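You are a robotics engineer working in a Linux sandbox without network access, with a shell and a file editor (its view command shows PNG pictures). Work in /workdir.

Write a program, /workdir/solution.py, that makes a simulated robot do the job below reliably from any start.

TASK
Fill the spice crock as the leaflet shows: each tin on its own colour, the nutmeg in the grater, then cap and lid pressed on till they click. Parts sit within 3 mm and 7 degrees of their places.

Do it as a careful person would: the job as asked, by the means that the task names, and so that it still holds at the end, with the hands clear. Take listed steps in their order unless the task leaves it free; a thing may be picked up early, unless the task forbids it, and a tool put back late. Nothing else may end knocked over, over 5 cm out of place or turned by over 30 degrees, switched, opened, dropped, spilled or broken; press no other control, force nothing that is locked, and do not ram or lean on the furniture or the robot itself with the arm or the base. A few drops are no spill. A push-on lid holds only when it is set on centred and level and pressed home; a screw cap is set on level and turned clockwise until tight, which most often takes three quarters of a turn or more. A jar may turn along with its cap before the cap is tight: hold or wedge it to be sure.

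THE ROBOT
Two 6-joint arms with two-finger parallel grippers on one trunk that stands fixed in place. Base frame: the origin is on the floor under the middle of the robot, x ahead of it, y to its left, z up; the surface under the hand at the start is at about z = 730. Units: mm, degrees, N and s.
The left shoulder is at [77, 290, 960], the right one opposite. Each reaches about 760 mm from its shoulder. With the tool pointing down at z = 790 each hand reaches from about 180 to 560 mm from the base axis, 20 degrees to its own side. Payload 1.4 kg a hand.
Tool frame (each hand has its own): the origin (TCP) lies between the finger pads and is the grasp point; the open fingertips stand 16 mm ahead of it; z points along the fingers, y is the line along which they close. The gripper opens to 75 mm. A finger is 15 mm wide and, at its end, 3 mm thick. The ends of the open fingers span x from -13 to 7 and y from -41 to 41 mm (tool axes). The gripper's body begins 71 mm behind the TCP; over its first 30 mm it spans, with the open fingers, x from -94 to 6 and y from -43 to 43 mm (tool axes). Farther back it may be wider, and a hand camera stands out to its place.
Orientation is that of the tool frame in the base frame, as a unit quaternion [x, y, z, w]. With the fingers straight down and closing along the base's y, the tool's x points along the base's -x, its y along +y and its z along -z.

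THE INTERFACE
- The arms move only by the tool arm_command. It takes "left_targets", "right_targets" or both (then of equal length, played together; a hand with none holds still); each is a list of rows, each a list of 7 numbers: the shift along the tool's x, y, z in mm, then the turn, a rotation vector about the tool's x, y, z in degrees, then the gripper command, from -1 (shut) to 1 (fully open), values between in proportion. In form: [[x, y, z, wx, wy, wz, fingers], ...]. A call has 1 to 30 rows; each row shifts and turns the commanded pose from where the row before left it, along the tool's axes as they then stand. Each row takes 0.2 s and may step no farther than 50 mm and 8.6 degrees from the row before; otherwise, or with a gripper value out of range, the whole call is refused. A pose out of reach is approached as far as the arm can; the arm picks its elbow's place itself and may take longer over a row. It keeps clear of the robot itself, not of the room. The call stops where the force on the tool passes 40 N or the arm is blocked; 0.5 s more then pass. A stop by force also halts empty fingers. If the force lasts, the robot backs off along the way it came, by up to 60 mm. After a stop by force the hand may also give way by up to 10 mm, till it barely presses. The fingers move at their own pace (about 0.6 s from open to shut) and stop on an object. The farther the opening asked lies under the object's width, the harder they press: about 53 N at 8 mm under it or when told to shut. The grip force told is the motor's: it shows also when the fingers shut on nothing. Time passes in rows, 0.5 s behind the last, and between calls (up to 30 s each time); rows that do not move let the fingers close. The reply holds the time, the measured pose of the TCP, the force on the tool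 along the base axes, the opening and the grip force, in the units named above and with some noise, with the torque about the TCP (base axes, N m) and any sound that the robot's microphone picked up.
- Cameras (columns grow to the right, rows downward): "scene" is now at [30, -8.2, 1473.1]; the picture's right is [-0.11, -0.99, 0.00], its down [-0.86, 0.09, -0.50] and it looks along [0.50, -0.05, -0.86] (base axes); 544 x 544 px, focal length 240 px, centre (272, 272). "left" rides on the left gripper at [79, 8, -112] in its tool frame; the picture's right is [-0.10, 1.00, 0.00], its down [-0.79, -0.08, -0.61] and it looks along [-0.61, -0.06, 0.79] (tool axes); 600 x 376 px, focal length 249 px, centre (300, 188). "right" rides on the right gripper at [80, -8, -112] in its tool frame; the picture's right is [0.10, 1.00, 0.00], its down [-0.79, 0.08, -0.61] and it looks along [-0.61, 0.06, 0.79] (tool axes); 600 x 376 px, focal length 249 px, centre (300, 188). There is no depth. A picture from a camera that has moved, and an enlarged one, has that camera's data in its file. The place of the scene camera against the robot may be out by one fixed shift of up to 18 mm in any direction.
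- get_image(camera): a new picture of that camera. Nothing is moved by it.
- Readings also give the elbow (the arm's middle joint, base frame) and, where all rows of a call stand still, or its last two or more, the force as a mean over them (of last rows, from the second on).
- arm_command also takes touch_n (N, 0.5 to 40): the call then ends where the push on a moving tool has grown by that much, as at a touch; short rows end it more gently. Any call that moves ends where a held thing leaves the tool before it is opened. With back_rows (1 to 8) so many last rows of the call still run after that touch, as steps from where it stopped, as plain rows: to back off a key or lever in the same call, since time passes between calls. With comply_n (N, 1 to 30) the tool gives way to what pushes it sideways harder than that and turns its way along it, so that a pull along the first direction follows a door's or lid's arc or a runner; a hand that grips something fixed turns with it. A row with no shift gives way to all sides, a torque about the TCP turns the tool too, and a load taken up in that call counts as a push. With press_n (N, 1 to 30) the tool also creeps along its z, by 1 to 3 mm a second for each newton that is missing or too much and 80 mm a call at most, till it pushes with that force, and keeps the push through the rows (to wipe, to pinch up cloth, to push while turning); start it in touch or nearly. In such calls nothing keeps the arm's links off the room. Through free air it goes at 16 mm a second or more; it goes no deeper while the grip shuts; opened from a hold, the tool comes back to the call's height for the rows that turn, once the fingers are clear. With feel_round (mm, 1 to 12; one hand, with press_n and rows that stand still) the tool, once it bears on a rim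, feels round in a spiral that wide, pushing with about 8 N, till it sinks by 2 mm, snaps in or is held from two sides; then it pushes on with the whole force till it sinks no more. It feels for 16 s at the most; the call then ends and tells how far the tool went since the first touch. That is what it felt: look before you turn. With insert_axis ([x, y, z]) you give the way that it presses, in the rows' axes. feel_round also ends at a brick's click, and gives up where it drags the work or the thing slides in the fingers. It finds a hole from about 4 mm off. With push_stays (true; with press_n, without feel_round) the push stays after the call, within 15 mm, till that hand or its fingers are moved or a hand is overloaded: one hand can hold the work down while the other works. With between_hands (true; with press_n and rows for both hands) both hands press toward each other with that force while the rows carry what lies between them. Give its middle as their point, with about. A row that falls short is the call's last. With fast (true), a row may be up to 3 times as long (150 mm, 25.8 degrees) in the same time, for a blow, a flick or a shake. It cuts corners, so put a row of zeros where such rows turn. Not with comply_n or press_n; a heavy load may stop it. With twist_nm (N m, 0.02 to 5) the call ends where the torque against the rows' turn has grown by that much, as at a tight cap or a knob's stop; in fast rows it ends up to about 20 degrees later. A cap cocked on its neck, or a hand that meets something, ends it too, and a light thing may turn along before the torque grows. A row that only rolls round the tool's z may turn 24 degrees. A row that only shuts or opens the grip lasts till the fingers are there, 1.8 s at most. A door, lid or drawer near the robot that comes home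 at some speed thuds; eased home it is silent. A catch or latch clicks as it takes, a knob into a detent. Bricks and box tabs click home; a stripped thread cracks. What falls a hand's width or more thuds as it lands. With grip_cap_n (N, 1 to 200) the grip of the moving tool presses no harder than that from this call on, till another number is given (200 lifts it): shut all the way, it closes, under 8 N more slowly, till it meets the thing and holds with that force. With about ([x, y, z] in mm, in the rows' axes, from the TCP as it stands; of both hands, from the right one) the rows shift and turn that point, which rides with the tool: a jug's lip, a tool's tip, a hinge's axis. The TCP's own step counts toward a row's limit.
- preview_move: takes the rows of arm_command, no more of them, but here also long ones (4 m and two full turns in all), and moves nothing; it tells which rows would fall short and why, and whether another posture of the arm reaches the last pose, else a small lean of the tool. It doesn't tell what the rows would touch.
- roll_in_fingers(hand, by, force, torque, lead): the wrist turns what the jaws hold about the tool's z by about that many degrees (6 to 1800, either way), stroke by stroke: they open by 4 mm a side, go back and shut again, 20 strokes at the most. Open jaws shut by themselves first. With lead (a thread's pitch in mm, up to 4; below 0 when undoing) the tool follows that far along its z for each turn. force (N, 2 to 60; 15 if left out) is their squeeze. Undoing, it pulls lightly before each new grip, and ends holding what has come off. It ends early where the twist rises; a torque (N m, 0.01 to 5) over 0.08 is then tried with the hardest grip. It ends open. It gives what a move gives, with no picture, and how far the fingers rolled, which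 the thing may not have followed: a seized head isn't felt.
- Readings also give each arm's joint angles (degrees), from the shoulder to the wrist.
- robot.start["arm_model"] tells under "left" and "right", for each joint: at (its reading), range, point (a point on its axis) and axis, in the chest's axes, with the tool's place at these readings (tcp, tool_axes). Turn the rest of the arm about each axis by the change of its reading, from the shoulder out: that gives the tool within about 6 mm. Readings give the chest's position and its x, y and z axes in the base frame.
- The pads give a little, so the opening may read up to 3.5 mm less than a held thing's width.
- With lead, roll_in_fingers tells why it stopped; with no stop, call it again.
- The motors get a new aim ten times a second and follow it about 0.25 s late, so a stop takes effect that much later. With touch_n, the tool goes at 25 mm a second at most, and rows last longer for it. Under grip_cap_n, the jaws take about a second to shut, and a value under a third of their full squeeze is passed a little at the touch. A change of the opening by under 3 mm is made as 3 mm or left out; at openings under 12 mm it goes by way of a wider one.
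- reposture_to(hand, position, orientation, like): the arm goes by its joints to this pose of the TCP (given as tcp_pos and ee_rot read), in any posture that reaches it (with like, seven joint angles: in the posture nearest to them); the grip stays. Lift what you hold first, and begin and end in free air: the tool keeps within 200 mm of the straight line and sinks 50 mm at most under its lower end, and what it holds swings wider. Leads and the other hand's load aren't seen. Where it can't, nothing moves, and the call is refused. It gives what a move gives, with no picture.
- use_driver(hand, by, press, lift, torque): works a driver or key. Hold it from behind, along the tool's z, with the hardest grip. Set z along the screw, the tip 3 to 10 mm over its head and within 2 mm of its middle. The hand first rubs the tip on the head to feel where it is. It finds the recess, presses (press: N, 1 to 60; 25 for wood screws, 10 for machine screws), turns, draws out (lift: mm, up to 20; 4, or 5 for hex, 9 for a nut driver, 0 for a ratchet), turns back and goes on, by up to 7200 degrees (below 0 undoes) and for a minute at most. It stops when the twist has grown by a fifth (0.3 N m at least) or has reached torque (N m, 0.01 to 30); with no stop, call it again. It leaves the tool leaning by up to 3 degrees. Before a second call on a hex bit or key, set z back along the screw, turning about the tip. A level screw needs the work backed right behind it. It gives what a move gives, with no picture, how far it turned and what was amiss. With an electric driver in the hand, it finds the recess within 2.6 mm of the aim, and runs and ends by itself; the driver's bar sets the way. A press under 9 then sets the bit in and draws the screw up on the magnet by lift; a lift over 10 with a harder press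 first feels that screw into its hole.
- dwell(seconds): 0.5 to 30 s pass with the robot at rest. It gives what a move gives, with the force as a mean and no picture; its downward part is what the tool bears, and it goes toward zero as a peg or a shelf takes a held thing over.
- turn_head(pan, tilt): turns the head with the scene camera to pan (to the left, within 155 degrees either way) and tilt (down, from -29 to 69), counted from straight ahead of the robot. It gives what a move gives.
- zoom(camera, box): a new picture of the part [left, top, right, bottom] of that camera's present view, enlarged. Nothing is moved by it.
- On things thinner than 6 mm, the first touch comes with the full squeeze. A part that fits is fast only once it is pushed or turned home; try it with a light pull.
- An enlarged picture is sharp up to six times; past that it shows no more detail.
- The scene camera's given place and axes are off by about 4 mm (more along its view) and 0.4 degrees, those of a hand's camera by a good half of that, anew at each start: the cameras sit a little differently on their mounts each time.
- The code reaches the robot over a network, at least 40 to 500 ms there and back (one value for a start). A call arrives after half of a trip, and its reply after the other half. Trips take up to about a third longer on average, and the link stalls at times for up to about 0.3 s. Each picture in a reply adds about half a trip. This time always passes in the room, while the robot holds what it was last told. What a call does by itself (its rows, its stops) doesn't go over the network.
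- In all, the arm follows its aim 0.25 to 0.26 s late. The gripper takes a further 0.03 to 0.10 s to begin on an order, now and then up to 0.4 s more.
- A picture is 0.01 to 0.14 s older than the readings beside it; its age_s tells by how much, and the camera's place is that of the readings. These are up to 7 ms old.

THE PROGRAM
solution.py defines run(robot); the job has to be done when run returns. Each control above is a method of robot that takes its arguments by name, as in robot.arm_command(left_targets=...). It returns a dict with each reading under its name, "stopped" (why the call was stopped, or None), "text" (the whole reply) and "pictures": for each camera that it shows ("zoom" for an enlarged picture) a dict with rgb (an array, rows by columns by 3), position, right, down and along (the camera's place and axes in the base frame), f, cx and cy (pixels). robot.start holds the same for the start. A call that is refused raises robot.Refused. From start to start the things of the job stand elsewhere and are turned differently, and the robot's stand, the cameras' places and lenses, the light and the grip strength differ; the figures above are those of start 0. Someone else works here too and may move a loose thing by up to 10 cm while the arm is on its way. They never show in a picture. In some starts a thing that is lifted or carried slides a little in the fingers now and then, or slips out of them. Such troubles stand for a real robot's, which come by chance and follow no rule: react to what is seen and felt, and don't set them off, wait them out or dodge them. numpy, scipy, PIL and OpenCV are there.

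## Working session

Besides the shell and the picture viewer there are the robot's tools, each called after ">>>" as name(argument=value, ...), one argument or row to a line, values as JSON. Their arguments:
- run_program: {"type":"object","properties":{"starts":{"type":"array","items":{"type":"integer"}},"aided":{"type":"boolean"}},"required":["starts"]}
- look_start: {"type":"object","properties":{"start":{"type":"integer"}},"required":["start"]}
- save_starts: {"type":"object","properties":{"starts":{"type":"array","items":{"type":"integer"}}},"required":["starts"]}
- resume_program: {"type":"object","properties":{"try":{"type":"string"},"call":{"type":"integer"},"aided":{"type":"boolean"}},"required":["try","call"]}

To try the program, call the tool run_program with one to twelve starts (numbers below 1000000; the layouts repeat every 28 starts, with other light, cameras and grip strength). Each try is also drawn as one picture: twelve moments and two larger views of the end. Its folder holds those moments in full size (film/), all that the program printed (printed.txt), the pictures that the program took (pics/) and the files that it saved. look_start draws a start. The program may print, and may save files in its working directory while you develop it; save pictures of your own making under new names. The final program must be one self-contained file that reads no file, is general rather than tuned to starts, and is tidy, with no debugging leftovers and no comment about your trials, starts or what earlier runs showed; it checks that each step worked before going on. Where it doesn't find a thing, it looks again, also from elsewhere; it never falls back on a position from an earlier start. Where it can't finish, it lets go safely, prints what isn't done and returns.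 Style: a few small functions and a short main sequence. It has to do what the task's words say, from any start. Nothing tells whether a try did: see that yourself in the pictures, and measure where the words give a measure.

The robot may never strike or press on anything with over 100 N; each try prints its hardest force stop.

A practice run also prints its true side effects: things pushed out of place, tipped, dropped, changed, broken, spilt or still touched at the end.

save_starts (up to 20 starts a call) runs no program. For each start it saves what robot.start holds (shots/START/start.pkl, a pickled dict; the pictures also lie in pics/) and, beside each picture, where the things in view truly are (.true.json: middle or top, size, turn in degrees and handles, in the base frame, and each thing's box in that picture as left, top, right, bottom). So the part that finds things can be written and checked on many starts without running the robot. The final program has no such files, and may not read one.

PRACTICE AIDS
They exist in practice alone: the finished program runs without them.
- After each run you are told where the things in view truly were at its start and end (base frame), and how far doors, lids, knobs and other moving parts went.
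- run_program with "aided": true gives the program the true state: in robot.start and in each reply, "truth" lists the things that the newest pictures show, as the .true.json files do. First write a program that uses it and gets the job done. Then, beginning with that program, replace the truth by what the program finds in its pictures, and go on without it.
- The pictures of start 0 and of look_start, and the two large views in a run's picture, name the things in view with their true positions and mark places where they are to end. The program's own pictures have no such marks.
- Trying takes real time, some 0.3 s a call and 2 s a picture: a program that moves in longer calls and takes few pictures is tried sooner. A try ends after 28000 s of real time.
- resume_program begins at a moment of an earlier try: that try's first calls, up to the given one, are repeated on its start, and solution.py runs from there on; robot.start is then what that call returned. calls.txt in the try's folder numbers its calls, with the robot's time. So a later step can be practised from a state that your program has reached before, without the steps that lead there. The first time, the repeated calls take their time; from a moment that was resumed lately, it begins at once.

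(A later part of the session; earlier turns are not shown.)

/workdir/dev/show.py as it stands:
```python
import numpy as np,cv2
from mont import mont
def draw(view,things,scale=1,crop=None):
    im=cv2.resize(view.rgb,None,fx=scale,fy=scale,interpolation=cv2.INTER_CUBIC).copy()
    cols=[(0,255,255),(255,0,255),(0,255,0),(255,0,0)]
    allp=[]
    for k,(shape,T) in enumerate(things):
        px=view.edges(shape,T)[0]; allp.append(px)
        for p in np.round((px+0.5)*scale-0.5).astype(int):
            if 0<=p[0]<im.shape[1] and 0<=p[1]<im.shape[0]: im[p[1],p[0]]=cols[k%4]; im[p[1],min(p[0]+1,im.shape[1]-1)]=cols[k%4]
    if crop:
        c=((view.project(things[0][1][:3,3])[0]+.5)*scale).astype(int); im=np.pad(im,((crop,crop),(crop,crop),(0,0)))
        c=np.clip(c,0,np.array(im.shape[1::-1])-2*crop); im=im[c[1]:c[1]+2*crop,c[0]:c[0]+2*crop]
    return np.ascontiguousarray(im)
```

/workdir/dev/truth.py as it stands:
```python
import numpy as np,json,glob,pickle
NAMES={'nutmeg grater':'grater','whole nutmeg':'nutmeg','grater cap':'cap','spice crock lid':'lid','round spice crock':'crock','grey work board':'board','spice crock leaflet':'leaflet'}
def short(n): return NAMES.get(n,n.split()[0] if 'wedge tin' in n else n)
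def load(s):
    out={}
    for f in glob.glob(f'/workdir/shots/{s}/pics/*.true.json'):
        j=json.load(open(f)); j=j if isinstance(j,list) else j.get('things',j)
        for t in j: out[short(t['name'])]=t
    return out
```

```bash
cd /workdir; cat dev/p2_vision.py
```

```text
# ---------------------------------------------------------------- fitting shapes to pictures

def camera_pose(picture):
    axes = np.c_[picture["right"], picture["down"], picture["along"]]
    return pose(picture["position"], Rotation.from_matrix(axes).as_rotvec(degrees=True))


def enlarge(robot, camera, lens, eye, points, margin):
    """A picture of the points and a margin about them, from a camera whose pose is eye."""
    local = apply(inv(eye), points)
    spots = np.concatenate([(local[:, :2] + m) / np.maximum(local[:, 2:], 40) for m in (-margin, margin)])
    size = np.array(lens["rgb"].shape[1::-1])
    spots = np.clip(spots * lens["f"] + (lens["cx"], lens["cy"]), 0, size)
    half = size * max(1 / 12, (np.ptp(spots, axis=0) / size / 2).max())
    middle = np.clip((spots.min(0) + spots.max(0)) / 2, half, size - half)
    return robot.zoom(camera=camera, box=[round(v) for v in (*(middle - half), *(middle + half))])["pictures"]["zoom"]


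class View:
    """A picture with its camera's pose, and the things that may hide others in it."""

    def __init__(self, picture, camera, screens=()):
        self.rgb, self.f, self.camera, self.screens = picture["rgb"], picture["f"], camera, list(screens)
        self.centre, self.size = np.array([picture["cx"], picture["cy"]]) - 0.5, np.array(self.rgb.shape[1::-1])
        self.colours = np.log(self.rgb.astype(np.float32) + 10)
        light = cv2.GaussianBlur(np.log(self.rgb.astype(np.float32) + 30), (0, 0), 0.8)
        self.slopes, self.maps = (cv2.Sobel(light, -1, 1, 0) / 8, cv2.Sobel(light, -1, 0, 1) / 8), None

    @property
    def eye(self):
        return self.camera[:3, 3]

    def project(self, points):
        """Pixels and depths of points."""
        local = (points - self.eye) @ self.camera[:3, :3]
        depth = np.maximum(local[..., 2], 1.0)
        return local[..., :2] / depth[..., None] * self.f + self.centre, depth

    def ray(self, pixel):
        return unit(self.camera[:3, :3] @ np.r_[(pixel - self.centre) / self.f, 1])

    def at_height(self, pixel, z):
        ray = self.ray(pixel)
        return self.eye + ray * (z - self.eye[2]) / ray[2]

    def outline(self, points):
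        """The pixels within the hull of the points."""
        hull = cv2.convexHull(np.clip(self.project(points)[0], -1e4, 1e4).round().astype(np.int32))
        return cv2.fillConvexPoly(np.zeros(self.size[::-1], np.uint8), hull, 1) > 0

    def sees(self, points, solids):
        """Which points are in the picture and not behind one of the solids."""
        pixels = self.project(points)[0]
        inside = ((pixels > 2) & (pixels < self.size - 3)).all(1)
        triangles = np.concatenate([apply(T, shape.triangles) for shape, T in solids + self.screens])
        spots = self.project(triangles)[0]
        near = ((spots.max(1) >= pixels.min(0)) & (spots.min(1) <= pixels.max(0))).all(1)
        a, b, c = triangles[near].transpose(1, 0, 2)
        normal, out = np.cross(b - a, c - a), self.eye - a
        height = (normal * out).sum(1)
        planes = np.stack([-normal, np.cross(c - a, out), np.cross(out, b - a)])[:, height > 1e-6]
        rays = points[inside] - self.eye
        whole, u, v = planes.astype(np.float32) @ unit(rays).astype(np.float32).T
        before = height[height > 1e-6, None] < whole * (norm(rays, axis=1) - 0.7)
        inside[inside] = ~((u >= 0) & (v >= 0) & (u + v <= whole) & before).any(0)
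        return inside

    def edges(self, shape, T):
        """Visible edge points: pixels, normals, weights, and how a change of pose moves them."""
        i = shape.edges_facing(apply(inv(T), self.eye))
        i = i[self.sees(apply(T, shape.points[i]), [(shape, T)])]
        points = apply(T, shape.points[i])
        pixels, depth = self.project(points)
        along = unit(self.project(points + 0.1 * shape.along[i] @ T[:3, :3].T)[0] - pixels)
        normals = along[:, ::-1] * (-1, 1)
        pull = np.c_[normals * self.f, ((self.centre - pixels) * normals).sum(1)] @ self.camera[:3, :3].T
        pull /= depth[:, None]
        _, cell, crowd = np.unique(pixels // 3 @ (1, 1000), return_inverse=True, return_counts=True)
        return pixels, normals, shape.weight[i] / crowd[cell], np.c_[pull, np.radians(np.cross(points - T[:3, 3], pull))]

    def steps(self, pixels, normals, span):
        """Offsets and strengths of the picture's edges along each normal."""
        offsets = np.arange(-span - 1.0, span + 2)
        grid = (pixels[:, None] + offsets[:, None] * normals[:, None]).astype(np.float32)
        gx, gy = (cv2.remap(slope, grid, None, cv2.INTER_LINEAR) for slope in self.slopes)
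        across, strength = edge_strength(gx, gy, normals[:, :1, None], normals[:, 1:, None])
        before, here, after = across[:, :-2], across[:, 1:-1], across[:, 2:]
        fine = np.clip((after - before) / np.maximum(2 * (2 * here - before - after), 1e-9), -0.5, 0.5)
        return offsets[1:-1] + fine, strength[:, 1:-1] * ((here > before) & (here >= after))


def edge_strength(gx, gy, nx, ny):
    across = norm(gx * nx + gy * ny, axis=-1)
    clean = np.maximum(across - 1.5 * norm(gx * ny - gy * nx, axis=-1), 0)
    return across, clean / (clean + 0.03)


def fit(view, shape, start, doubt, spans=(8, 4, 3), T=None):
    """The pose that lays the shape's edges on the picture's, and the share of them that match.

    doubt: how far the pose may be from start: across and up (mm), in tilt and in turn (degrees).
    T: where to begin, if not at start.
    """
    T, prior = start if T is None else T, np.diag(1 / np.repeat(doubt, (2, 1, 2, 1)) ** 2)
    for span in spans:
        pixels, normals, weight, pull = view.edges(shape, T)
        if len(pixels) < 10:
            return T, 0.0
        offsets, strength = view.steps(pixels, normals, span + 2)
        change, strayed = np.zeros(6), change_between(start, T)
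        for blur in np.geomspace(span / 2, max(span / 5, 0.8), 5):
            match = strength * np.exp(-0.5 * ((offsets - (pull @ change)[:, None]) / blur) ** 2)
            trust = weight / (match.sum(1) + 0.15) / (2 * blur) ** 2
            change = np.linalg.solve(pull.T * (trust * match.sum(1)) @ pull + prior,
                                     pull.T @ (trust * (match * offsets).sum(1)) - prior @ strayed)
        T = nudge(T, change)
    return T, np.average(match.max(1), weights=weight)


def slide(view, shape, T, reach):
    """The best few places for the shape within reach (mm) across the picture, with their scores."""
    pad, step = 160, 2
    if view.maps is None:
        angles = np.arange(8, dtype=np.float32) * np.float32(np.pi / 8)
        maps = [cv2.GaussianBlur(edge_strength(*view.slopes, np.cos(a), np.sin(a))[1], (0, 0), 1.5) for a in angles]
        view.maps = np.pad(maps, ((0, 0), (pad, pad), (pad, pad)))
    pixels, normals, weight, _ = view.edges(shape, T)
    if len(pixels) < 10:
        return [(T, 0.0)]
    origin, depth = view.project(T[:3, 3])
    r = int(min(reach * view.f / depth, pad - 1))
    ways = np.round(np.arctan2(normals[:, 1], normals[:, 0]) * 8 / np.pi).astype(int) % 8
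    votes = sum(w * view.maps[way, y - r:y + r + 1:step, x - r:x + r + 1:step]
                for way, (x, y), w in zip(ways, np.round(pixels).astype(int) + pad, weight.astype(np.float32)))
    rows, columns = np.nonzero(votes == cv2.dilate(votes, np.ones((5, 5))))
    found = []
    for i in np.argsort(-votes[rows, columns])[:3]:
        place = view.eye + view.ray(origin + (columns[i] * step - r, rows[i] * step - r)) * norm(T[:3, 3] - view.eye)
        found.append((pose(place - T[:3, 3]) @ T, votes[rows[i], columns[i]] / weight.sum()))
    return found


def fits(view, shape, guesses, reach, doubt):
    """Several scored fits from rough poses."""
    slid = sorted((found for T in guesses for found in slide(view, shape, T, reach)), key=lambda found: -found[1])
    return [fit(view, shape, T, doubt, spans) for T, _ in slid[:3] for spans in ((8, 4, 3), (20, 9, 4, 3))]


def search(view, shape, guesses, reach, doubt):
    return best(fits(view, shape, guesses, reach, doubt))


def locate(view, shape, start, reach, doubt):
    """The best fit near a pose: search, then jolt the fit for as long as that improves it."""
    found = search(view, shape, around(start, view, (0, -reach / 2, reach / 2)), reach, doubt)
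    size = np.ptp(shape.corners[:, 0])
    depth, angle = norm(start[:3, 3] - view.eye) * min(4 / size, 0.06), min(800 / size, 12)
    for _ in range(4):
        T, score = found
        jolts = around(T, view, (-depth, depth)) + around(T, view, (0,), (-angle, angle)) + tipped(T, angle)
        usual = pose(T[:3, 3], turn_of(start))
        found = best([found] + [fit(view, shape, usual, doubt, (10, 4, 3), P) for P in jolts])
        if found[1] < score + 0.02:
            break
    return found


def tipped(T, angle):
    return [nudge(T, np.r_[0, 0, 0, x, y, 0] * angle) for x, y in ((1, 0), (-1, 0), (0, 1), (0, -1))]


def around(T, view, depths=(0,), angles=(0,)):
    """T moved away from the camera and turned about its own axis."""
    away = unit(T[:3, 3] - view.eye)
    return [pose(away * depth) @ T @ spin(angle) for depth in depths for angle in angles]


def best(findings):
    return max(findings, key=lambda found: found[1])
```

```bash
cd /workdir; cat dev/p3_arm.py dev/p4_plan.py
```

```text
# ---------------------------------------------------------------- the arms

UPPER_ARM, FOREARM, WRIST, FOREARM_BEND = 264.0, 252.2, 74.0, 13.8
TOOL_TO_WRIST = np.array([-44, 0, -166.3])
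DOWN = pose(turn=(0, 180, 0))
FINGER = (15, -7, 3), (-23, -30.5, 9), (-47, -72, 20), (-60, -94, 27)  # z, back edge, thickness
FINGER_FRONT = 6
SLACK = np.array([0.7, 1.6, 1.6, 2.6, 2.0, 2.4])  # joint travel that takes up friction and play
STIFFNESS = np.array([400, 400, 300, 25, 16, 20])  # N m per radian


def joints(side, T):
    """Joint angles for tool poses (azimuth, shoulder, elbow, wrist, lean, roll), and the stretch."""
    x, y, z = (T[..., :3, i] for i in range(3))
    wrist = T[..., :3, 3] + T[..., :3, :3] @ TOOL_TO_WRIST - (60, 300 * side, 960)
    out = unit(wrist * (1, 1, 0))
    across = np.cross((0, 0, 1), out)
    pitch = np.arctan2((z * out).sum(-1), -z[..., 2])
    r, h = (wrist * out).sum(-1) - 20 - WRIST * np.sin(pitch), wrist[..., 2] + WRIST * np.cos(pitch)
    stretch = np.hypot(r, h)
    d = np.clip(stretch, 50, 512)
    shoulder = np.arctan2(h, r) + np.arccos((d ** 2 + UPPER_ARM ** 2 - FOREARM ** 2) / (2 * d * UPPER_ARM))
    elbow = np.arccos((d ** 2 - UPPER_ARM ** 2 - FOREARM ** 2) / (2 * UPPER_ARM * FOREARM))
    angles = (np.arctan2(out[..., 1], out[..., 0]), shoulder, elbow, pitch - shoulder + elbow,
              np.arcsin((z * across).sum(-1)), np.arctan2((x * across).sum(-1), (y * across).sum(-1)))
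    return np.degrees(np.stack(angles, -1)), stretch


def tool_pose(side, angles):
    azimuth, shoulder, elbow, wrist, lean, roll = angles
    pitch = wrist + shoulder - elbow
    T = pose((60, 300 * side, 960)) @ spin(azimuth) @ pose((20, 0, 0), (0, -shoulder, 0))
    T = T @ pose((UPPER_ARM, 0, 0), (0, elbow, 0)) @ pose((FOREARM, 0, 0), (0, shoulder - elbow - pitch, 0))
    return T @ pose((0, 0, -WRIST), (lean, 0, 0)) @ DOWN @ spin(roll) @ pose(-TOOL_TO_WRIST)


def fingers(opening, margin=0.0, profile=FINGER):
    """Both fingers' shape in the tool frame."""
    inner, front = opening / 2 - margin, FINGER_FRONT + margin
    stacks = []
    for way in (1, -1):
        rings = [[(x, way * y, z + margin) for x, y in ((front, inner), (front, inner + thick + 2 * margin),
                  (back - margin, inner + thick + 2 * margin), (back - margin, inner))][::way]
                 for z, back, thick in profile[::-1]]
        stacks.append(np.array(rings + [[np.mean(rings[-1], 0)] * 4]))
    return Shape(*stacks)


class Arm:
    """One arm. Its readings are mapped to the head camera's frame by offset and twist."""

    def __init__(self, robot, name, side):
        self.robot, self.name, self.side, self.reply = robot, name, side, robot.start
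        self.offset, self.twist, self.opening, self.parked = np.eye(4), np.eye(4), 75.0, False
        self.lens = robot.start["pictures"][name]
        self.held, self.heard, self.goal, self.shunned = None, [], self.tool, []
        self.mount = self.given_mount = inv(self.reading) @ camera_pose(self.lens)

    @property
    def reading(self):
        turn = Rotation.from_quat(self.reply[self.name + "_ee_rot"]).as_rotvec(degrees=True)
        return pose(self.reply[self.name + "_tcp_pos"], turn)

    @property
    def tool(self):
        return self.offset @ self.reading @ self.twist

    @property
    def part(self):
        return self.tool @ self.held

    @property
    def width(self):
        return self.reply[self.name + "_width"]

    @property
    def force(self):
        return np.array(self.reply.get(self.name + "_mean force", self.reply[self.name + "_force"]))

    def as_read(self, T):
        return inv(self.offset) @ T @ inv(self.twist)

    def follow(self, path, rest=0, **options):
        """Pass through closely spaced poses (as read), then stand still for some rows."""
        steps = [inv(a) @ b for a, b in zip([self.reading] + path, path)] + [np.eye(4)] * rest
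        rows = [[float(v) for v in (*step[:3, 3], *turn_of(step), self.opening / 37.5 - 1)] for step in steps]
        for first in range(0, len(rows), 30):
            self.reply = self.robot.arm_command(**{self.name + "_targets": rows[first:first + 30]}, **options)
            self.heard += self.reply.get("heard", "").split(", ")
            if self.reply["stopped"]:
                return False
        return True

    def line(self, start, end, step):
        change = change_between(start, end)
        count = int(max(norm(change[:3]) / step, norm(change[3:]) / 6)) + 1
        return [nudge(start, change * k / count) for k in range(1, count + 1)]

    def arc(self, start, end):
        a, b = joints(self.side, np.array([start, end]))[0]
        path = [start] + [tool_pose(self.side, q) for q in np.linspace(a, b, int(abs(b - a).max() / 5) + 2)[1:]]
        return [T for one, two in zip(path, path[1:]) for T in self.line(one, two, 48)]

    def go(self, path, T, within):
        """Follow a path (as read) that should end near T."""
        self.goal, self.parked = T, False
        if not self.follow(path, rest=1):
            raise Trouble(f"the {self.name} arm was stopped: {self.reply['stopped']}")
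        if norm((self.tool - T)[:3, 3]) > within:
            raise Trouble(f"the {self.name} arm falls short")

    def shift(self, T, step):
        """Go straight to T; tells whether nothing stopped the hand."""
        return self.follow(self.line(self.reading, self.as_read(T), step), rest=1)

    def reach(self, T):
        """Go straight to T, and make up for what friction leaves undone."""
        self.shift(up(6) @ T, step=8)
        for _ in range(3):
            self.go(self.line(self.reading, self.as_read(T), 4), T, within=12)
            if norm((self.tool - T)[:3, 3]) < 1.8:
                break

    def travel(self, T, height):
        """Go to T by way of the given height."""
        start, end = self.reading, self.as_read(T)
        high = [up(max(height - self.offset[2, 3] - P[2, 3], 0)) @ P for P in (start, end)]
        high = [tool_pose(self.side, joints(self.side, P)[0]) for P in high]
        self.go(self.line(start, high[0], 25) + self.arc(*high) + self.line(high[1], end, 25), T, within=40)

    def approach(self, T):
        """Come down to T with all joints moving as they will on the way further down."""
        end = self.as_read(T)
        here, below = joints(self.side, np.array([end, up(-25) @ end]))[0]
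        start = tool_pose(self.side, here - SLACK * np.where(below - here > -0.15, 1, -1))
        start = up(max(end[2, 3] + 6 - start[2, 3], 0)) @ start
        self.go(self.line(self.reading, start, 20) + self.line(start, end, 6), T, within=20)

    def press(self, force, rows, **options):
        """Creep straight down till the hand bears with this force."""
        down = [float(-v) for v in self.tool[2, :3]]
        return self.follow([], rest=rows, press_n=force, insert_axis=down, **options)

    def bend(self, change):
        """Change the joints' aims by these angles."""
        end = tool_pose(self.side, joints(self.side, self.reading)[0] + change)
        return self.follow(self.line(self.reading, end, 4), rest=3)

    def press_home(self):
        """Bear down ever harder, with no push to the side, till a click is heard; then let up."""
        start, bent = self.tool, np.zeros(6)
        for force in (8, 14, 20, 25, 29, 33, 34):
            if "snap" in self.heard or norm((self.tool - start)[:2, 3]) > 8:
                break
            angles = joints(self.side, self.reading)[0]
            levers = [(tool_pose(self.side, angles + 0.1 * joint) - self.reading)[:3, 3] for joint in np.eye(6)]
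            torques = np.array(levers) / np.radians(100) @ np.clip((0, 0, force) - self.force, -7, 7)
            bent -= np.degrees(torques / STIFFNESS)
            if not self.bend(-np.degrees(torques / STIFFNESS)):
                return
        self.bend(-bent)

    def set_fingers(self, opening, **options):
        self.opening = opening
        self.follow([], rest=3, **options)

    def look(self, shape, T, margin, screens=()):
        """An enlarged view, from this hand, of where the shape should be."""
        picture = enlarge(self.robot, self.name, self.lens, self.tool @ self.mount, apply(T, shape.corners), margin)
        read = camera_pose(picture) @ inv(self.given_mount)
        self.reply = {**self.reply, self.name + "_tcp_pos": read[:3, 3],
                      self.name + "_ee_rot": Rotation.from_matrix(read[:3, :3]).as_quat()}
        return View(picture, self.tool @ self.mount, [(fingers(self.width, 1.5), self.tool), *screens])


# ---------------------------------------------------------------- choosing grasps and ways

HEADINGS = np.arange(0, 360, 11.25)
PAD, FINGER_ENDS = np.array([-1.5, 0, 10]), [(6.5, 0, 16), (-6.5, 0, 16)]
PLAY = 10  # between each open finger and the part
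REGRASP = 4.0  # the effort that it takes to set a part down and pick it up again
HAND = np.array([(x, y, z) for x in range(-94, 7, 20) for y in (-43, -15, 15, 43) for z in (-71, -101)]
                + [(x, y, z) for x, z in ((105, -102), (68, -128), (120, -122), (60, -150)) for y in (-32, -10, 10, 32)])
TRUNK_FRONT, TRUNK_TOP = 185, 900


class Relief:
    """A map of the heights of everything but one part."""

    def __init__(self, scene, but, margin=3):
        self.top = np.full((450, 900), scene.floor - BOARD_THICK, np.float32)
        self.top[:TRUNK_FRONT // 2] = TRUNK_TOP
        faces = np.concatenate([apply(T, shape.triangles) for shape, T in [(BOARD, scene.board), *scene.solids(but)]])
        heights, outlines = faces[..., 2].max(1), np.stack(self.cells(faces)[::-1], -1)
        for i in np.argsort(heights):
            cv2.fillConvexPoly(self.top, outlines[i], heights[i])
        self.top = cv2.dilate(self.top, np.ones((margin, margin)))

    @staticmethod
    def cells(points):
        return tuple(np.clip((points[..., i] + low) / 2, 0, high).astype(np.int32)
                     for i, low, high in ((0, 0, 449), (1, 900, 899)))

    def under(self, points):
        return self.top[self.cells(points)]

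    def gaps(self, tools, points):
        """How high these points of the tool are over what is under them, at each of these poses."""
        spots = np.einsum("nij,pj->npi", tools[:, :3, :3], points, optimize=True) + tools[:, None, :3, 3]
        return spots[..., 2] - self.under(spots)


def grasps(kind):
    """Tool poses in the part's frame, by heading and lean."""
    leaning = [pose(turn=(0, -lean, 0)) @ DOWN @ pose(-PAD) for lean in kind.leans]
    leaning = [up(tips - apply(T, FINGER_ENDS)[:, 2].min()) @ T for tips in kind.tips for T in leaning]
    return np.array([spin(heading) for heading in HEADINGS])[:, None] @ np.array(leaning)


def strain(arm, tools):
    """How near the arm comes to its limits at these tool poses; infinite beyond them."""
    angles, stretch = joints(arm.side, arm.as_read(tools))
    azimuth, _, elbow, wrist, lean, roll = np.moveaxis(angles, -1, 0)
    stretch = np.maximum(stretch, joints(arm.side, up(50) @ arm.as_read(tools))[1])
    cost = (np.maximum(stretch - 455, 0) / 32) ** 2 + (roll / 100) ** 6 + (lean / 55) ** 4
    able = (stretch < 508) & (elbow < 135) & (wrist > -4) & (wrist < 150) & (abs(roll) < 110) & (abs(lean) < 72)
    return np.where(able & (azimuth * arm.side > -68), cost, np.inf)


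def effort(arms, relief, kind, places, play):
    """How hard it is to hold a part at these places, by place, arm, heading and lean."""
    tools = np.array(places)[:, None, None] @ grasps(kind)
    hand = np.r_[HAND, fingers(kind.width + 2 * play).points[::9], fingers(kind.width + play).corners]
    wanted, costs = np.clip(2 + 0.15 * (16 - hand[:, 2]), 0, 18), []
    for arm in arms:
        cost = strain(arm, tools) + 80 * (1 + tools[..., 2, 2]) ** 3 + 30 * tools[..., 2, 1] ** 2
        cost += np.repeat(np.subtract(kind.tips, kind.tips[0]), len(kind.leans)) / 6
        cost += 3 * sum(likeness(tools, T, 50, 25) for T in arm.shunned)
        able = np.isfinite(cost)
        gaps = relief.gaps(tools[able], hand)
        cost[able] += np.where(gaps.min(1) < 0, np.inf, 3 * (np.maximum(1 - gaps / wanted, 0) ** 2).max(1))
        costs.append(cost)
    return np.stack(costs, 1)


def rests(scene, relief, name):
    """Free places to set the part down, as pairs: its pose when let go, and at rest."""
    kind, T = KINDS[name], scene.loose[name]
    turns = [spin(a) for a in HEADINGS[::2]]
    attitudes = [(turn, turn) for turn in (turns if kind is TIN else turns[:1])]
    if tilt_of(T) > 60:
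        lying = pose(turn=turn_of(T))
        lying = pose(-apply(lying, kind.shape.corners).mean(0) * (1, 1, 0)) @ lying
        attitudes += [(turn @ lying,) * 2 for turn in turns]
    elif tilt_of(T) > 10 and kind is CAP:
        attitudes += [(turn @ pose(turn=(0, 20, 0)), turn) for turn in turns]
    attitudes = [[up(-apply(P, kind.shape.corners)[:, 2].min()) @ P for P in pair] for pair in attitudes]
    room = norm(kind.shape.corners[:, :2], axis=1).max() + 10
    disc = lathe([(r, 0) for r in np.linspace(0, room, 6)]).reshape(-1, 3)
    spots = apply(scene.board, [(x, y, 0 if abs(x) < BOARD_HALF[0] else -BOARD_THICK)
                                for x in (-165, -50, 40) for y in range(-420, 421, 60)])
    return [pose(spot) @ np.array(pair) for spot in spots for pair in attitudes
            if abs(relief.under(spot + disc) - spot[2]).max() < 2]


def plan(arms, scene, name):
    """The arm and the grasp for the part's next move, and where to set it down (None: in its seat)."""
    kind, relief = KINDS[name], Relief(scene, but=name)

    def spun(costs):
        """A round part may be taken at one heading and put down at another."""
        return costs if kind is TIN else costs.min(2, keepdims=True)

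    seat = scene.crock @ (up(kind.mouth) if kind is NUTMEG else scene.seat(name))
    places, onward = np.array([[seat, seat]]), np.zeros(1)
    pick, puts = effort(arms, relief, kind, [scene.loose[name]], PLAY)[0], 1.5 * effort(arms, relief, kind, [seat], PLAY / 2)
    if (pick + spun(puts)[0]).min() > REGRASP + 1 and (free := rests(scene, relief, name)):
        places, onward = np.r_[places, free], np.r_[0, np.full(len(free), np.inf)]
        picks = effort(arms, relief, kind, places[1:, 1], PLAY)
        puts = np.r_[puts, effort(arms, relief, kind, places[1:, 0], PLAY) if kind is CAP else picks]
        for _ in range(3):
            holding = (spun(puts) + onward[:, None, None, None]).min(0)
            onward[1:] = REGRASP + (picks + holding).min((1, 2, 3))
    total = pick + spun(puts) + onward[:, None, None, None]
    if not np.isfinite(total.min()):
        raise Trouble(f"no grasp takes the {name} to its seat")
    place, arm, heading, lean = np.unravel_index(total.argmin(), total.shape)
    turn = 0 if kind is TIN else HEADINGS[puts[place, arm, :, lean].argmin()] - HEADINGS[heading]
    return arms[arm], grasps(kind)[heading, lean], places[place] @ spin(turn), place == 0


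def low_way(arm, scene, name, end):
    """Tool poses that carry the held part to the end, round or just over what is in the way."""
    relief, share = Relief(scene, but=name, margin=15), np.linspace(0, 1, 41)
    points = np.r_[HAND, fingers(arm.width).corners, apply(arm.held, KINDS[name].shape.points[::3])]
    angles = np.linspace(*joints(arm.side, arm.as_read(np.array([arm.tool, end])))[0], len(share))
    direct = np.array([arm.offset @ tool_pose(arm.side, q) @ arm.twist for q in angles])
    ways = []
    for bulge in (0, 50, 100, 150, 200):
        way = direct.copy()
        way[:, 0, 3] -= bulge * np.sin(np.pi * share) ** 0.7
        way[:, 2, 3] = maximum_filter1d(way[:, 2, 3] + 18 - relief.gaps(way, points).min(1), 7)
        if not bulge or np.isfinite(strain(arm, way[5:-5])).all():
            ways.append((way, -way[:, 2, 3].mean() - 0.06 * bulge))
    return list(best(ways)[0])
```

```bash
cd /workdir; cat dev/p5_survey.py dev/p6_job.py dev/debug.py dev/build.py
```

```text
# ---------------------------------------------------------------- finding things with the head camera

TABLE = 730
COLOURS = {  # log red, green and blue, against the board's grey
    "lid": (0.11, -0.1, -0.25), "turmeric": (0.69, 0.68, -0.26), "bay": (-0.56, 0.22, -0.37),
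    "paprika": (0.48, -0.61, -0.59), "juniper": (-0.86, -0.24, 0.5), "sumac": (-0.12, -0.51, 0.38),
    "mace": (0.67, 0.22, -0.46), "ginger": (0.6, 0.7, 0.76), "cloves": (0, -0.26, -0.48),
    "cap": (0.7, 0.65, -0.05), "grater": (0, 0, 0), "nutmeg": (0.02, -0.24, -0.56)}
SHINY = {"cap": 2.0, "grater": 5.0}  # how many times more their colour varies


class Head:
    """The scene camera, turned to the table."""

    def __init__(self, robot):
        robot.turn_head(pan=0, tilt=58)
        self.robot, self.lens = robot, robot.get_image(camera="scene")["pictures"]["scene"]

    def look(self, place, radius):
        ring = place + lathe([(radius, 0)])[0]
        picture = enlarge(self.robot, "scene", self.lens, camera_pose(self.lens), ring, 0)
        return View(picture, camera_pose(picture))


def difference(colours, other):
    """The squared difference of log colours, in which hue counts for more than brightness."""
    brighter = (colours - other).mean(-1, keepdims=True)
    return ((colours - other - brighter) ** 2).sum(-1) + (brighter[..., 0] / 2.5) ** 2


def colour_at(view, points):
    pixels = view.project(points)[0].astype(int)
    x, y = np.clip(pixels, 0, view.size - 1).T
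    return np.median(view.colours[y, x], 0)


def bay_colours(view, crock, height):
    """Whose colour shows in each bay at this height: the angle of the bay for each name."""
    angles, patch = np.arange(0, 360, 45), np.mgrid[64:76:2, -14:15:2, height:height + 1].reshape(3, -1).T
    seen = np.array([colour_at(view, apply(crock @ spin(a), patch)) for a in angles])
    known = np.array([COLOURS[name] for name in TINS])
    misfit = difference(0.8 * (known - known.mean(0))[:, None], seen - seen.mean(0))
    return dict(zip(TINS, angles[linear_sum_assignment(misfit)[1]].tolist()))


def find_board(head, scene):
    """Find the empty crock, the colours of its bays and the board under it."""
    level = pose((480, 0, TABLE + BOARD_THICK))
    wide = head.look(level[:3, 3], 620)
    guesses = [pose((0, y, 0)) @ level @ spin(a) for y in (-150, 0, 150) for a in range(0, 45, 9)]
    crock = search(wide, CROCK, guesses, 150, (30, 10, 0.4, 20))[0]
    close = head.look(crock[:3, 3], 130)
    crock, score = locate(close, CROCK, crock, 30, (20, 20, 0.4, 20))
    if score < 0.45:
        raise Trouble("the crock is not to be seen")
    guesses = [pose(crock[:3, 3], (0, 0, a)) for a in range(-8, 9, 2)]
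    board = search(wide, BOARD, guesses, 130, (30, 5, 0.05, 5))[0]
    board = pose(wide.at_height(wide.project(board[:3, 3])[0], crock[2, 3]), turn_of(board))
    scene.board, scene.crock = fit(wide, BOARD, board, (30, 0.1, 0.02, 5))[0], crock
    scene.bays = bay_colours(close, crock, FLOOR)


def find_crock(head, scene):
    """See where on the board the crock stands now."""
    filled, crock = scene.filled_crock(), scene.crock
    for radius, reach in ((240, 110), (130, 10)):
        view = head.look(crock[:3, 3], radius)
        crock = search(view, filled, around(crock, view, (0,), (0, -8, 8)), reach, (20, 4, 0.1, 8))[0]
        crock = pose(view.at_height(view.project(crock[:3, 3])[0], scene.floor) - crock[:3, 3]) @ crock
        crock, score = fit(view, filled, crock, (5, 0.1, 0.1, 5))
    if score < 0.3:
        raise Trouble("the crock is not to be seen")
    scene.crock = crock
    return view


def attitudes(kind, downhill):
    """The ways that a part can stand, lean off an edge or lie, each with the doubt about its tilt."""
    turns = [spin(a) for a in range(0, 360, 15)]
    upright = turns if kind is TIN else turns[:1]
    ways = [(upright, 1.5)]
    if downhill.any() and kind is not NUTMEG:
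        angles = {LID: (6, 16), CAP: (22, 34)}.get(kind, (19, 35))
        ways.append(([pose(turn=np.cross((0, 0, a), downhill)) @ turn for turn in upright for a in angles], 8))
    sides = [pose(turn=(0, 90, 0))] if kind in (TIN, GRATER) else []
    sides += [pose(turn=(90 * way, 0, 0)) @ spin(22.5 * way) for way in (1, -1) if kind is TIN]
    return ways + [([turn @ side for turn in turns], 4) for side in sides]


def settle(view, relief, shape, T):
    """T moved along the line of sight till the shape rests on what is under it."""
    away = unit(T[:3, 3] - view.eye)
    for _ in range(3):
        points = apply(T, shape.points)
        T = pose(away * (relief.under(points) - points[:, 2]).max() / away[2] * 0.8) @ T
    return T


def recognise(view, relief, kind, pixel):
    """Scored poses for a part that shows about this pixel."""
    corners = kind.shape.corners
    middle, radius = (corners.min(0) + corners.max(0)) / 2, np.ptp(corners[:, 0]) / 2
    place = view.at_height(pixel, relief.top.min() + middle[2] + 6)
    place = view.at_height(pixel, relief.under(place) + middle[2])
    ring = lathe([(radius + 10, 0)])[0]
    heights = relief.under(place + ring)
    for turns, tilt in attitudes(kind, unit((heights.mean() - heights) @ ring) * (np.ptp(heights) > 4)):
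        guesses = [settle(view, relief, kind.shape, pose(place) @ turn @ pose(-middle)) for turn in turns]
        for T, score in fits(view, kind.shape, guesses, 14 + 0.5 * radius, (10, 4, tilt, 10)):
            yield settle(view, relief, kind.shape, T), score - 0.005 * tilt


def mouth_first(view, T):
    """The grater's pose, turned end for end if the end that shows is not as dark or bright as it should be."""
    toward = unit(view.eye - T[:3, 3]) @ T[:3, 2]
    height = GRATER.shape.corners[:, 2].max()
    end, side = (colour_at(view, apply(T, lathe(rings).reshape(-1, 3))).mean() for rings in (
        [(r, height * (toward > 0)) for r in (3, 6, 9)], [(13.8, height * (toward > 0))]))
    wrong = abs(toward) > 0.15 and tilt_of(T) > 45 and (end < side - 0.9) != (toward > 0)
    return T @ pose((0, 0, height), (180, 0, 0)) if wrong else T


def blur(image, width):
    return cv2.GaussianBlur(image.astype(np.float32), (0, 0), width)


class Tile:
    """A view of a part of the table, with what stands out from the table and the board."""

    def __init__(self, view, scene):
        self.view, self.scale = view, view.f / norm(view.eye - view.at_height(view.size / 2, TABLE))
        rim = BOARD.points[BOARD.points[:, 2] == 0]
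        rim = rim[view.sees(apply(scene.board, rim), [(CROCK, scene.crock)])]
        grey, wood = (colour_at(view, apply(scene.board, rim * np.r_[1 + d / BOARD_HALF, 0])) for d in (-12, 45))
        board = view.outline(apply(scene.board, BOARD.corners))
        self.colours = view.colours - grey
        self.odd = 1 - np.exp(-difference(view.colours, np.where(board[..., None], grey, wood)) / 0.2 ** 2)
        self.free = view.outline(apply(scene.board, [(x, y, 0) for x in (-290, 190) for y in (-600, 600)]))
        self.free &= blur((self.odd > 0.7) & ~board, 50 * self.scale) < 0.4
        seams = np.zeros(view.size[::-1], np.uint8)
        seams[tuple(view.edges(BOARD, scene.board)[0].round().astype(int).T[::-1])] = 1
        self.sharp = (norm(view.slopes, axis=(0, 3)) > 0.12) & (cv2.dilate(seams, np.ones((7, 9))) == 0)
        self.bare = np.ones_like(board)

    def leave_out(self, solids):
        """Do not look where these things show."""
        self.bare = blur(np.any([self.view.outline(apply(T, shape.corners)) for shape, T in solids], 0), 2) < 0.05

    def like(self, name):
        return self.odd * np.exp(-difference(self.colours, COLOURS[name]) / (0.3 * SHINY.get(name, 1)) ** 2)

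    def candidates(self, name):
        """The pixels that look most like the part, with their strengths."""
        size = np.ptp(KINDS[name].shape.corners[:, 0]) * self.scale
        outlined = np.minimum(blur(self.sharp & self.bare, size / 2) * size / 4, 1)
        blobs = blur(self.like(name) * self.bare, size / 4) * outlined * self.free
        peaks = np.argwhere((blobs == cv2.dilate(blobs, np.ones((int(size / 2),) * 2))) & (blobs > 0.05))
        return [(blobs[y, x], self, np.array([x, y])) for y, x in peaks]

    def agreement(self, name, T):
        """How well the colours within the part's outline suit it."""
        kind, view = KINDS[name], self.view
        points = apply(T, kind.shape.corners)
        core = view.outline(points.mean(0) + (points - points.mean(0)) * (0.45 if kind is NUTMEG else 0.9))
        if not core.any() or abs(view.project(points)[0] / view.size - 0.5).max() > 0.5:
            return 0
        suits = min(1, 0.4 + self.like(name)[core].mean()) * self.bare[view.outline(points)].mean()
        if kind is NUTMEG:
            return suits * np.clip(1.6 + 0.6 * np.percentile(self.colours[core], 20), 0.3, 1)
        if kind not in (TIN, GRATER):
            return suits
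        top = self.colours[view.outline(apply(T, lathe([(6, 42)])[0]))]
        if unit(view.eye - T[:3, 3]) @ T[:3, 2] < 0.1 or not len(top):
            return 0.85 * suits
        brass_knob, dark_mouth = 0.7 + 0.6 * np.percentile(top[:, 1], 97), 0.5 - 0.6 * top.mean()
        return suits * np.clip(brass_knob if kind is TIN else dark_mouth, 0.5, 1.1)


def find(tiles, scene, name, last=None):
    """The likeliest pose of a loose part, and its score."""
    def rated(tile, T, score):
        trust = np.prod([1 - 0.5 * likeness(T, P, 25, 40) for other, P in scene.mistaken if other == name])
        return T, score * tile.agreement(name, T) * trust

    kind, findings = KINDS[name], [(None, 0.0)]
    if last is not None:
        findings += [rated(tile, *fit(tile.view, kind.shape, last, (10, 4, 2, 10))) for tile in tiles]
    relief = Relief(replace(scene, loose={}), but=name, margin=1)
    spots = sorted((spot for tile in tiles for spot in tile.candidates(name)), key=lambda spot: -spot[0])
    for _, tile, pixel in spots[:8 if kind in (TIN, LID) else 24]:
        if best(findings)[1] < 0.55:
            findings += [rated(tile, *found) for found in recognise(tile.view, relief, kind, pixel)]
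    return best(findings)


def survey(head, scene, names):
    """Look over the table for these parts, and over the crock for those in doubt; returns their scores."""
    tiles = [Tile(head.look(apply(scene.board, (-40, y, 0)), 290), scene) for y in (-330, 0, 330)]
    last, scores = {name: scene.loose.pop(name, None) for name in names}, {}
    for name in sorted(names, key=list(COLOURS).index):
        for tile in tiles:
            tile.leave_out(scene.solids(but=name))
        found = find(tiles, scene, name, last[name])
        if found[1] < 0.3:
            found = best([found, find([Tile(head.look(scene.crock[:3, 3], 170), scene)], scene, name)])
        scores[name] = found[1]
        if found[1] > 0.12:
            scene.loose[name] = found[0]
    return scores
# ---------------------------------------------------------------- handling the parts

CARRY = 140  # height of the hand over the board between places


def park(arm, floor):
    """Take the hand out of the way of the other hand and of the head's view."""
    if not arm.parked:
        arm.travel(pose((150, 560 * arm.side, 1000), (0, 0, 30 * arm.side)) @ DOWN, floor + CARRY)
    arm.parked = True


def calibrate(arm, scene):
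    """Find the hand's camera by a look at the fingers, and the hand by a look at the crock."""
    out = unit((scene.crock[:3, 3] - (60, 300 * arm.side, 0)) * (1, 1, 0))
    over = pose(scene.crock[:3, 3] - 35 * out + (0, 0, 135), swing((1, 0, 0), out))
    arm.opening = 60
    arm.travel(over @ pose(turn=(0, -14, 0)) @ DOWN, scene.floor + CARRY)
    tips = fingers(arm.width, profile=FINGER[:2])
    view = arm.look(tips, arm.tool, 10)
    view.screens = []
    seen, score = locate(view, tips, arm.tool, 10, (6, 6, 0.1, 0.1))
    if score < 0.4:
        raise Trouble(f"the {arm.name} hand does not see its fingers")
    arm.mount = inv(seen) @ view.camera
    seen, score = locate(arm.look(CROCK, scene.crock, 35), CROCK, scene.crock, 45, (20, 20, 5, 8))
    if score < 0.45:
        raise Trouble(f"the {arm.name} hand does not see the crock")
    tool = scene.crock @ inv(seen) @ arm.tool
    arm.offset = pose(tool[:3, 3] - arm.reading[:3, 3])
    arm.twist = inv(arm.offset @ arm.reading) @ tool


def sight(arm, scene, name, T, reach):
    """The pose of a part near T, as this hand sees it."""
    others = [(shape, P) for shape, P in scene.solids(but=name) if norm(P[:3, 3] - T[:3, 3]) < 80]
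    view = arm.look(KINDS[name].shape, T, reach + 8, others)
    seen, score = locate(view, KINDS[name].shape, T, reach, (10, 10, 4, 8))
    if score < 0.38:
        raise Trouble(f"the {name} is not where it was")
    return seen


def gripped(arm, name):
    return arm.held is not None and -5 < arm.width - KINDS[name].width < 3


def check_hold(arm, name, view=None):
    """Make sure that the part is in the fingers, and see how it sits there."""
    if not gripped(arm, name):
        raise Trouble(f"the {name} is not in the fingers")
    shape = KINDS[name].shape
    seen, score = locate(view or arm.look(shape, arm.part, 15), shape, arm.part, 10, (5, 5, 5, 8))
    if score < 0.3:
        raise Trouble(f"the {name} has moved in the fingers")
    arm.held = inv(arm.tool) @ seen


def way_out(T, distance):
    """The shift by which the hand leaves a part."""
    return pose(distance * unit(0.6 * T[:3, 2] + (0, 0, 1)))


def aim(arm, name, T):
    """The tool pose that brings the held part to T, with no needless turn of a round part."""
    if KINDS[name] is not TIN:
        T = nudge(arm.part, np.r_[(T - arm.part)[:3, 3], swing(arm.part[:3, 2], T[:3, 2])])
    return T @ inv(arm.held)


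def pick(arm, scene, name, grasp):
    """Take the part up."""
    T, arm.opening = scene.loose[name], KINDS[name].width + 2 * PLAY
    arm.travel(way_out(T, 55) @ T @ grasp, scene.floor + CARRY)
    T = sight(arm, scene, name, T, 28)
    arm.approach(way_out(T, 22) @ T @ grasp)
    T = sight(arm, scene, name, T, 8)
    arm.reach(T @ grasp)
    arm.held = inv(arm.tool) @ T
    arm.set_fingers(0, grip_cap_n=20 if name == "nutmeg" else 200)
    arm.shift(way_out(T, 30) @ arm.tool, step=10, rest=1)
    check_hold(arm, name)


def release(arm, name):
    T, arm.held = arm.part, None
    arm.set_fingers(KINDS[name].width + PLAY)
    arm.shift(way_out(T, 35) @ arm.tool, step=10, rest=1)


def set_down(arm, scene, name, T):
    """Put the held part on a free place."""
    arm.travel(up(25) @ T @ inv(arm.held), scene.floor + CARRY)
    check_hold(arm, name)
    arm.approach(up(10) @ aim(arm, name, T))
    arm.press(3, rows=8)
    scene.loose[name] = pose((arm.part - T)[:3, 3] * (1, 1, 0)) @ T
    release(arm, name)


def line_up(head, arm, scene, name):
    """Bring the held part over its seat; returns the crock's pose as seen."""
    kind, filled, crock = KINDS[name], scene.filled_crock(), scene.crock
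    goal = up(kind.clear - kind.seat) @ scene.seat(name)
    for attempt in range(5):
        arm.approach(aim(arm, name, crock @ goal))
        view = head.look(apply(crock, (0, 0, 50)), 150) if kind is LID else arm.look(kind.shape, arm.part, 50)
        check_hold(arm, name, view)
        if kind is not LID:
            view.screens.append((kind.shape, arm.part))
            crock, score = locate(view, filled, crock, 6 if attempt else 25, (10, 10, 3, 3))
            if score < 0.35:
                raise Trouble("the crock is not where it was")
        error = change_between(arm.part, aim(arm, name, crock @ goal) @ arm.held)
        if norm(error[:2]) < 2.5 and abs(error[2]) < 4 and norm(error[3:]) < 1.5:
            break
    return crock


def lower(arm, name, seat):
    """Push the lined-up part into its seat; tells whether it went home."""
    kind = KINDS[name]
    arm.heard.clear()
    arm.reach(aim(arm, name, up(kind.mouth - kind.seat) @ seat))
    if kind is NUTMEG:
        return True
    for options in ({}, {"feel_round": 4}):
        arm.press(6, rows=12, **options)
        if kind.press:
            arm.press(kind.press, rows=8)
        if not gripped(arm, name):
            raise Trouble(f"the {name} is not in the fingers")
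        if "snap" in str(arm.heard) if kind.press else (arm.part - seat)[2, 3] < 4:
            return True
    return False


def insert(head, arm, scene, name, T):
    """Put the held part in its seat."""
    kind = KINDS[name]
    arm.travel(up(scene.floor + kind.clear + 15 - T[2, 3]) @ T @ inv(arm.held), scene.floor + CARRY)
    for _ in range(3):
        seat = line_up(head, arm, scene, name) @ scene.seat(name)
        if lower(arm, name, seat):
            break
        arm.shift(up(scene.floor + kind.clear + 5 - arm.part[2, 3]) @ arm.tool, step=6)
    else:
        raise Trouble(f"the {name} does not go in")
    release(arm, name)
    arm.look(kind.shape, seat, 50)
    scene.seated.append(name)
    del scene.loose[name]


def move(head, arms, scene, name):
    """Take the part to its seat, or to a place from which it can be taken better."""
    if name not in scene.loose:
        raise Trouble(f"the {name} is not to be seen")
    arm, grasp, place, final = plan(arms, scene, name)
    for other in arms:
        if other is not arm or name in ("lid", "cap"):
            park(other, scene.floor)
    if name in ("lid", "cap"):
        find_crock(head, scene)
    pick(arm, scene, name, grasp)
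    if final:
        insert(head, arm, scene, name, place)
    else:
        set_down(arm, scene, name, place)


def clear_hands(arms, scene, name):
    """Put back what is still held, and take the hands away."""
    for arm in arms:
        if gripped(arm, name):
            with suppress(Trouble):
                set_down(arm, scene, name, scene.loose[name])
        if arm.held is not None:
            release(arm, name)
        park(arm, scene.floor)


def install(head, arms, scene, name):
    """Move one part till it is in its seat, looking afresh whenever something goes amiss."""
    for _ in range(8):
        try:
            move(head, arms, scene, name)
        except Trouble as trouble:
            print(f"Looking again: {trouble}")
            clear_hands(arms, scene, name)
            find_crock(head, scene)
            survey(head, scene, [other for other in KINDS if other not in scene.seated])
        if name in scene.seated:
            return
    raise Trouble(f"the {name} could not be put in")


def run(robot):
    arms, scene = (Arm(robot, "left", 1), Arm(robot, "right", -1)), Scene()
    for arm in arms:
        park(arm, TABLE)
    head = Head(robot)
    name_bays(find_crock(head, scene), scene)
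    survey(head, scene, KINDS)
    for arm in arms[::-1]:
        calibrate(arm, scene)
        park(arm, scene.floor)
    for name in KINDS:
        install(head, arms, scene, name)
    for arm in arms:
        park(arm, scene.floor)
    head.look(apply(scene.crock, (0, 0, 50)), 150)
import sys, time, pickle, functools, traceback, json, os
sys.path.insert(0, '/workdir/dev')
from truth import short
from show import draw
from PIL import Image
np.set_printoptions(precision=1, suppress=True, linewidth=220)
_LOG = open('log.txt', 'w', buffering=1); _D = dict(depth=0, views=[], truth={}, t=0, n=0)
def _log(*a): print('  ' * _D['depth'] + ' '.join(str(x) for x in a), file=_LOG)
def _p(T): return f'{T[:3,3]}'
def _ang(T): return f'tilt{tilt_of(T):.1f} yaw{np.degrees(np.arctan2(T[1,0],T[0,0])):.1f}'
def _wrap(name, before=None, after=None, owner=None):
    f = getattr(owner, name) if owner else globals()[name]
    @functools.wraps(f)
    def g(*a, **k):
        if before: _log(f'[{_D["t"]:.0f}]', name, before(*a, **k))
        _D['depth'] += bool(before)
        try: r = f(*a, **k)
        except Trouble as e:
            if not hasattr(e, 'told'): _log('TROUBLE', e); e.told = 1
            raise
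        finally: _D['depth'] -= bool(before)
        if after:
            m = after(r, *a, **k)
            if m: _log(name, '->', m)
        return r
    setattr(owner, name, g) if owner else globals().__setitem__(name, g)
class _Robot:
    def __init__(s, r): s._r, s.start, s.Refused = r, r.start, r.Refused
    def __getattr__(s, n):
        def call(**k):
            r = getattr(s._r, n)(**k); _D['t'] = r.get('time', _D['t']); _D['n'] += 1
            for t in r.get('truth') or []: _D['truth'][short(t['name'])] = t
            if n == 'arm_command':
                h = 'left' if 'left_targets' in k else 'right'
                extra = {a: b for a, b in r.items() if not a.startswith(('stopped', 'left', 'right', 'chest', 'head')) and a not in ('time', 'text', 'pictures', 'truth', 'stopped', 'stops so far')}
                opts = {a: b for a, b in k.items() if 'targets' not in a and a != 'insert_axis'}
                if r['stopped'] or extra or 'press_n' in opts: _log('CMD', _D['n'], opts, 'stopped:', r['stopped'], extra, 'F', r[h + '_force'], 'w', r[h + '_width'], r[h + '_tcp_pos'])
                if opts and not _D.get('told%s' % sorted(opts)): _D['told%s' % sorted(opts)] = 1; open('texts.txt', 'a').write(r['text'] + '\n\n')
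            if n == 'zoom': _D['pic'] = r['pictures']['zoom']
            return r
        return call
_view_init = View.__init__
def _init(self, picture, camera, screens=()):
    _view_init(self, picture, camera, screens); self.rec = dict(pic=picture, camera=camera, screens=[(s.stacks, T) for s, T in screens], fits=[], n=_D['n'], seated=list(_D['scene'].seated) if 'scene' in _D else [])
    self.k = len(_D['views']); _D['views'].append(self.rec)
View.__init__ = _init
_search, _fit = search, fit
def _name(shape): return next((n for n, k in KINDS.items() if k.shape is shape), 'board' if shape is BOARD else 'crock' if len(shape.stacks) > 2 else 'fingers').replace('turmeric', 'tin')
def _note(view, shape, T, score, start):
    if _D.get('quiet'): return
    _log(f'v{view.k} {_name(shape)} {score:.2f}', _p(T), _ang(T), 'moved', change_between(start, T))
    view.rec['fits'].append((_name(shape), T, score)); view.drawn = getattr(view, 'drawn', {}); view.drawn[_name(shape)] = (shape, T)
    os.makedirs('fits', exist_ok=True); Image.fromarray(draw(view, list(view.drawn.values()))).save(f'fits/v{view.k:03d}.jpg', quality=92)
def search(view, shape, guesses, *a, **k):
    q = _D.get('quiet'); _D['quiet'] = 1
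    try: r = _search(view, shape, guesses, *a, **k)
    finally: _D['quiet'] = q
    _note(view, shape, *r, guesses[0]); return r
_locate = locate
def locate(view, shape, T, *a, **k):
    q = _D.get('quiet'); _D['quiet'] = 1
    try: r = _locate(view, shape, T, *a, **k)
    finally: _D['quiet'] = q
    _note(view, shape, *r, T); return r
def fit(view, shape, start, *a, **k):
    r = _fit(view, shape, start, *a, **k)
    _note(view, shape, *r, start)
    return r
_find = find
_filled = Scene.filled_crock
def _fc(self): _D['scene'] = self; return _filled(self)
Scene.filled_crock = _fc
def find(tiles, scene, name):
    _D['quiet'] = 1; T = _find(tiles, scene, name); _D['quiet'] = 0
    _log('found', name, None if T is None else (_p(T), _ang(T))); return T
def _lean(G): return f'lean {np.degrees(np.arctan2(-G[2,0], -G[2,2])):.0f}'
def _q(arm, T): q, s = joints(arm.side, arm.as_read(T)); return f'q{np.round(q).astype(int)} s{s:.0f}'
_wrap('plan', None, lambda r, arms, scene, name: f'{name} {r[0].name} {_lean(r[1])} pick {_q(r[0], scene.loose[name] @ r[1])} put {_p(r[2])} {_q(r[0], r[2] @ r[1])} final {r[3]}')
_wrap('insert', lambda head, arm, scene, name, *a: f'{arm.name} {name} call {_D["n"]}')
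_wrap('lower', None, lambda r, arm, name, seat: f'{r} {name} {change_between(seat, arm.part)}')
for _n in ('pick', 'set_down'): _wrap(_n, lambda arm, scene, name, *a: f'{arm.name} {name} call {_D["n"]}')
_wrap('survey', lambda *a: '')
_wrap('calibrate', lambda arm, scene: arm.name, lambda r, arm, scene: f'offset {_p(arm.offset)} twist {turn_of(arm.twist)} mount {(arm.mount - arm.given_mount)[:3,3]}')
for _n in ('approach', 'reach', 'shift'): _wrap(_n, None, lambda r, arm, T, *a, **k: f'off {change_between(T, arm.tool)} F{arm.reply[arm.name + "_force"]}', Arm)
_wrap('set_fingers', None, lambda r, arm, o, **k: f'{o} w {arm.width} grip {arm.reply[arm.name + "_grip_force"]}', Arm)
_aim = aim
def aim(arm, name, T):
    r = _aim(arm, name, T); _log('aim err', change_between(r @ arm.held, arm.part)); return r
_run = run
def run(robot):
    t0 = time.time()
    try: _run(_Robot(robot))
    except Exception: _log(traceback.format_exc()[-700:]); print(traceback.format_exc()[-100:])
    _log('END', _D['scene'].seated if 'scene' in _D else '')
    _log('END', _D['t'], 'real', time.time() - t0, 'cpu', time.process_time())
    pickle.dump(dict(views=_D['views'], truth=_D['truth'], bays=_D['scene'].bays), open('views.pkl', 'wb'))
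import sys,os
d=os.path.dirname(os.path.abspath(__file__))
def text(parts): return ''.join(open(f'{d}/{p}.py').read().rstrip('\n')+'\n\n\n' for p in parts if os.path.exists(f'{d}/{p}.py')).rstrip('\n')+'\n'
PARTS=['p1_geometry','p2_vision','p3_arm','p4_plan','p5_survey','p6_job']
open(f'{d}/prog.py','w').write(text(PARTS))
if len(sys.argv)>1 and sys.argv[1]!='lib':
    extra=[a for a in sys.argv[1:] if a!='final']
    open(f'{d}/../solution.py','w').write(text(PARTS+extra))
```

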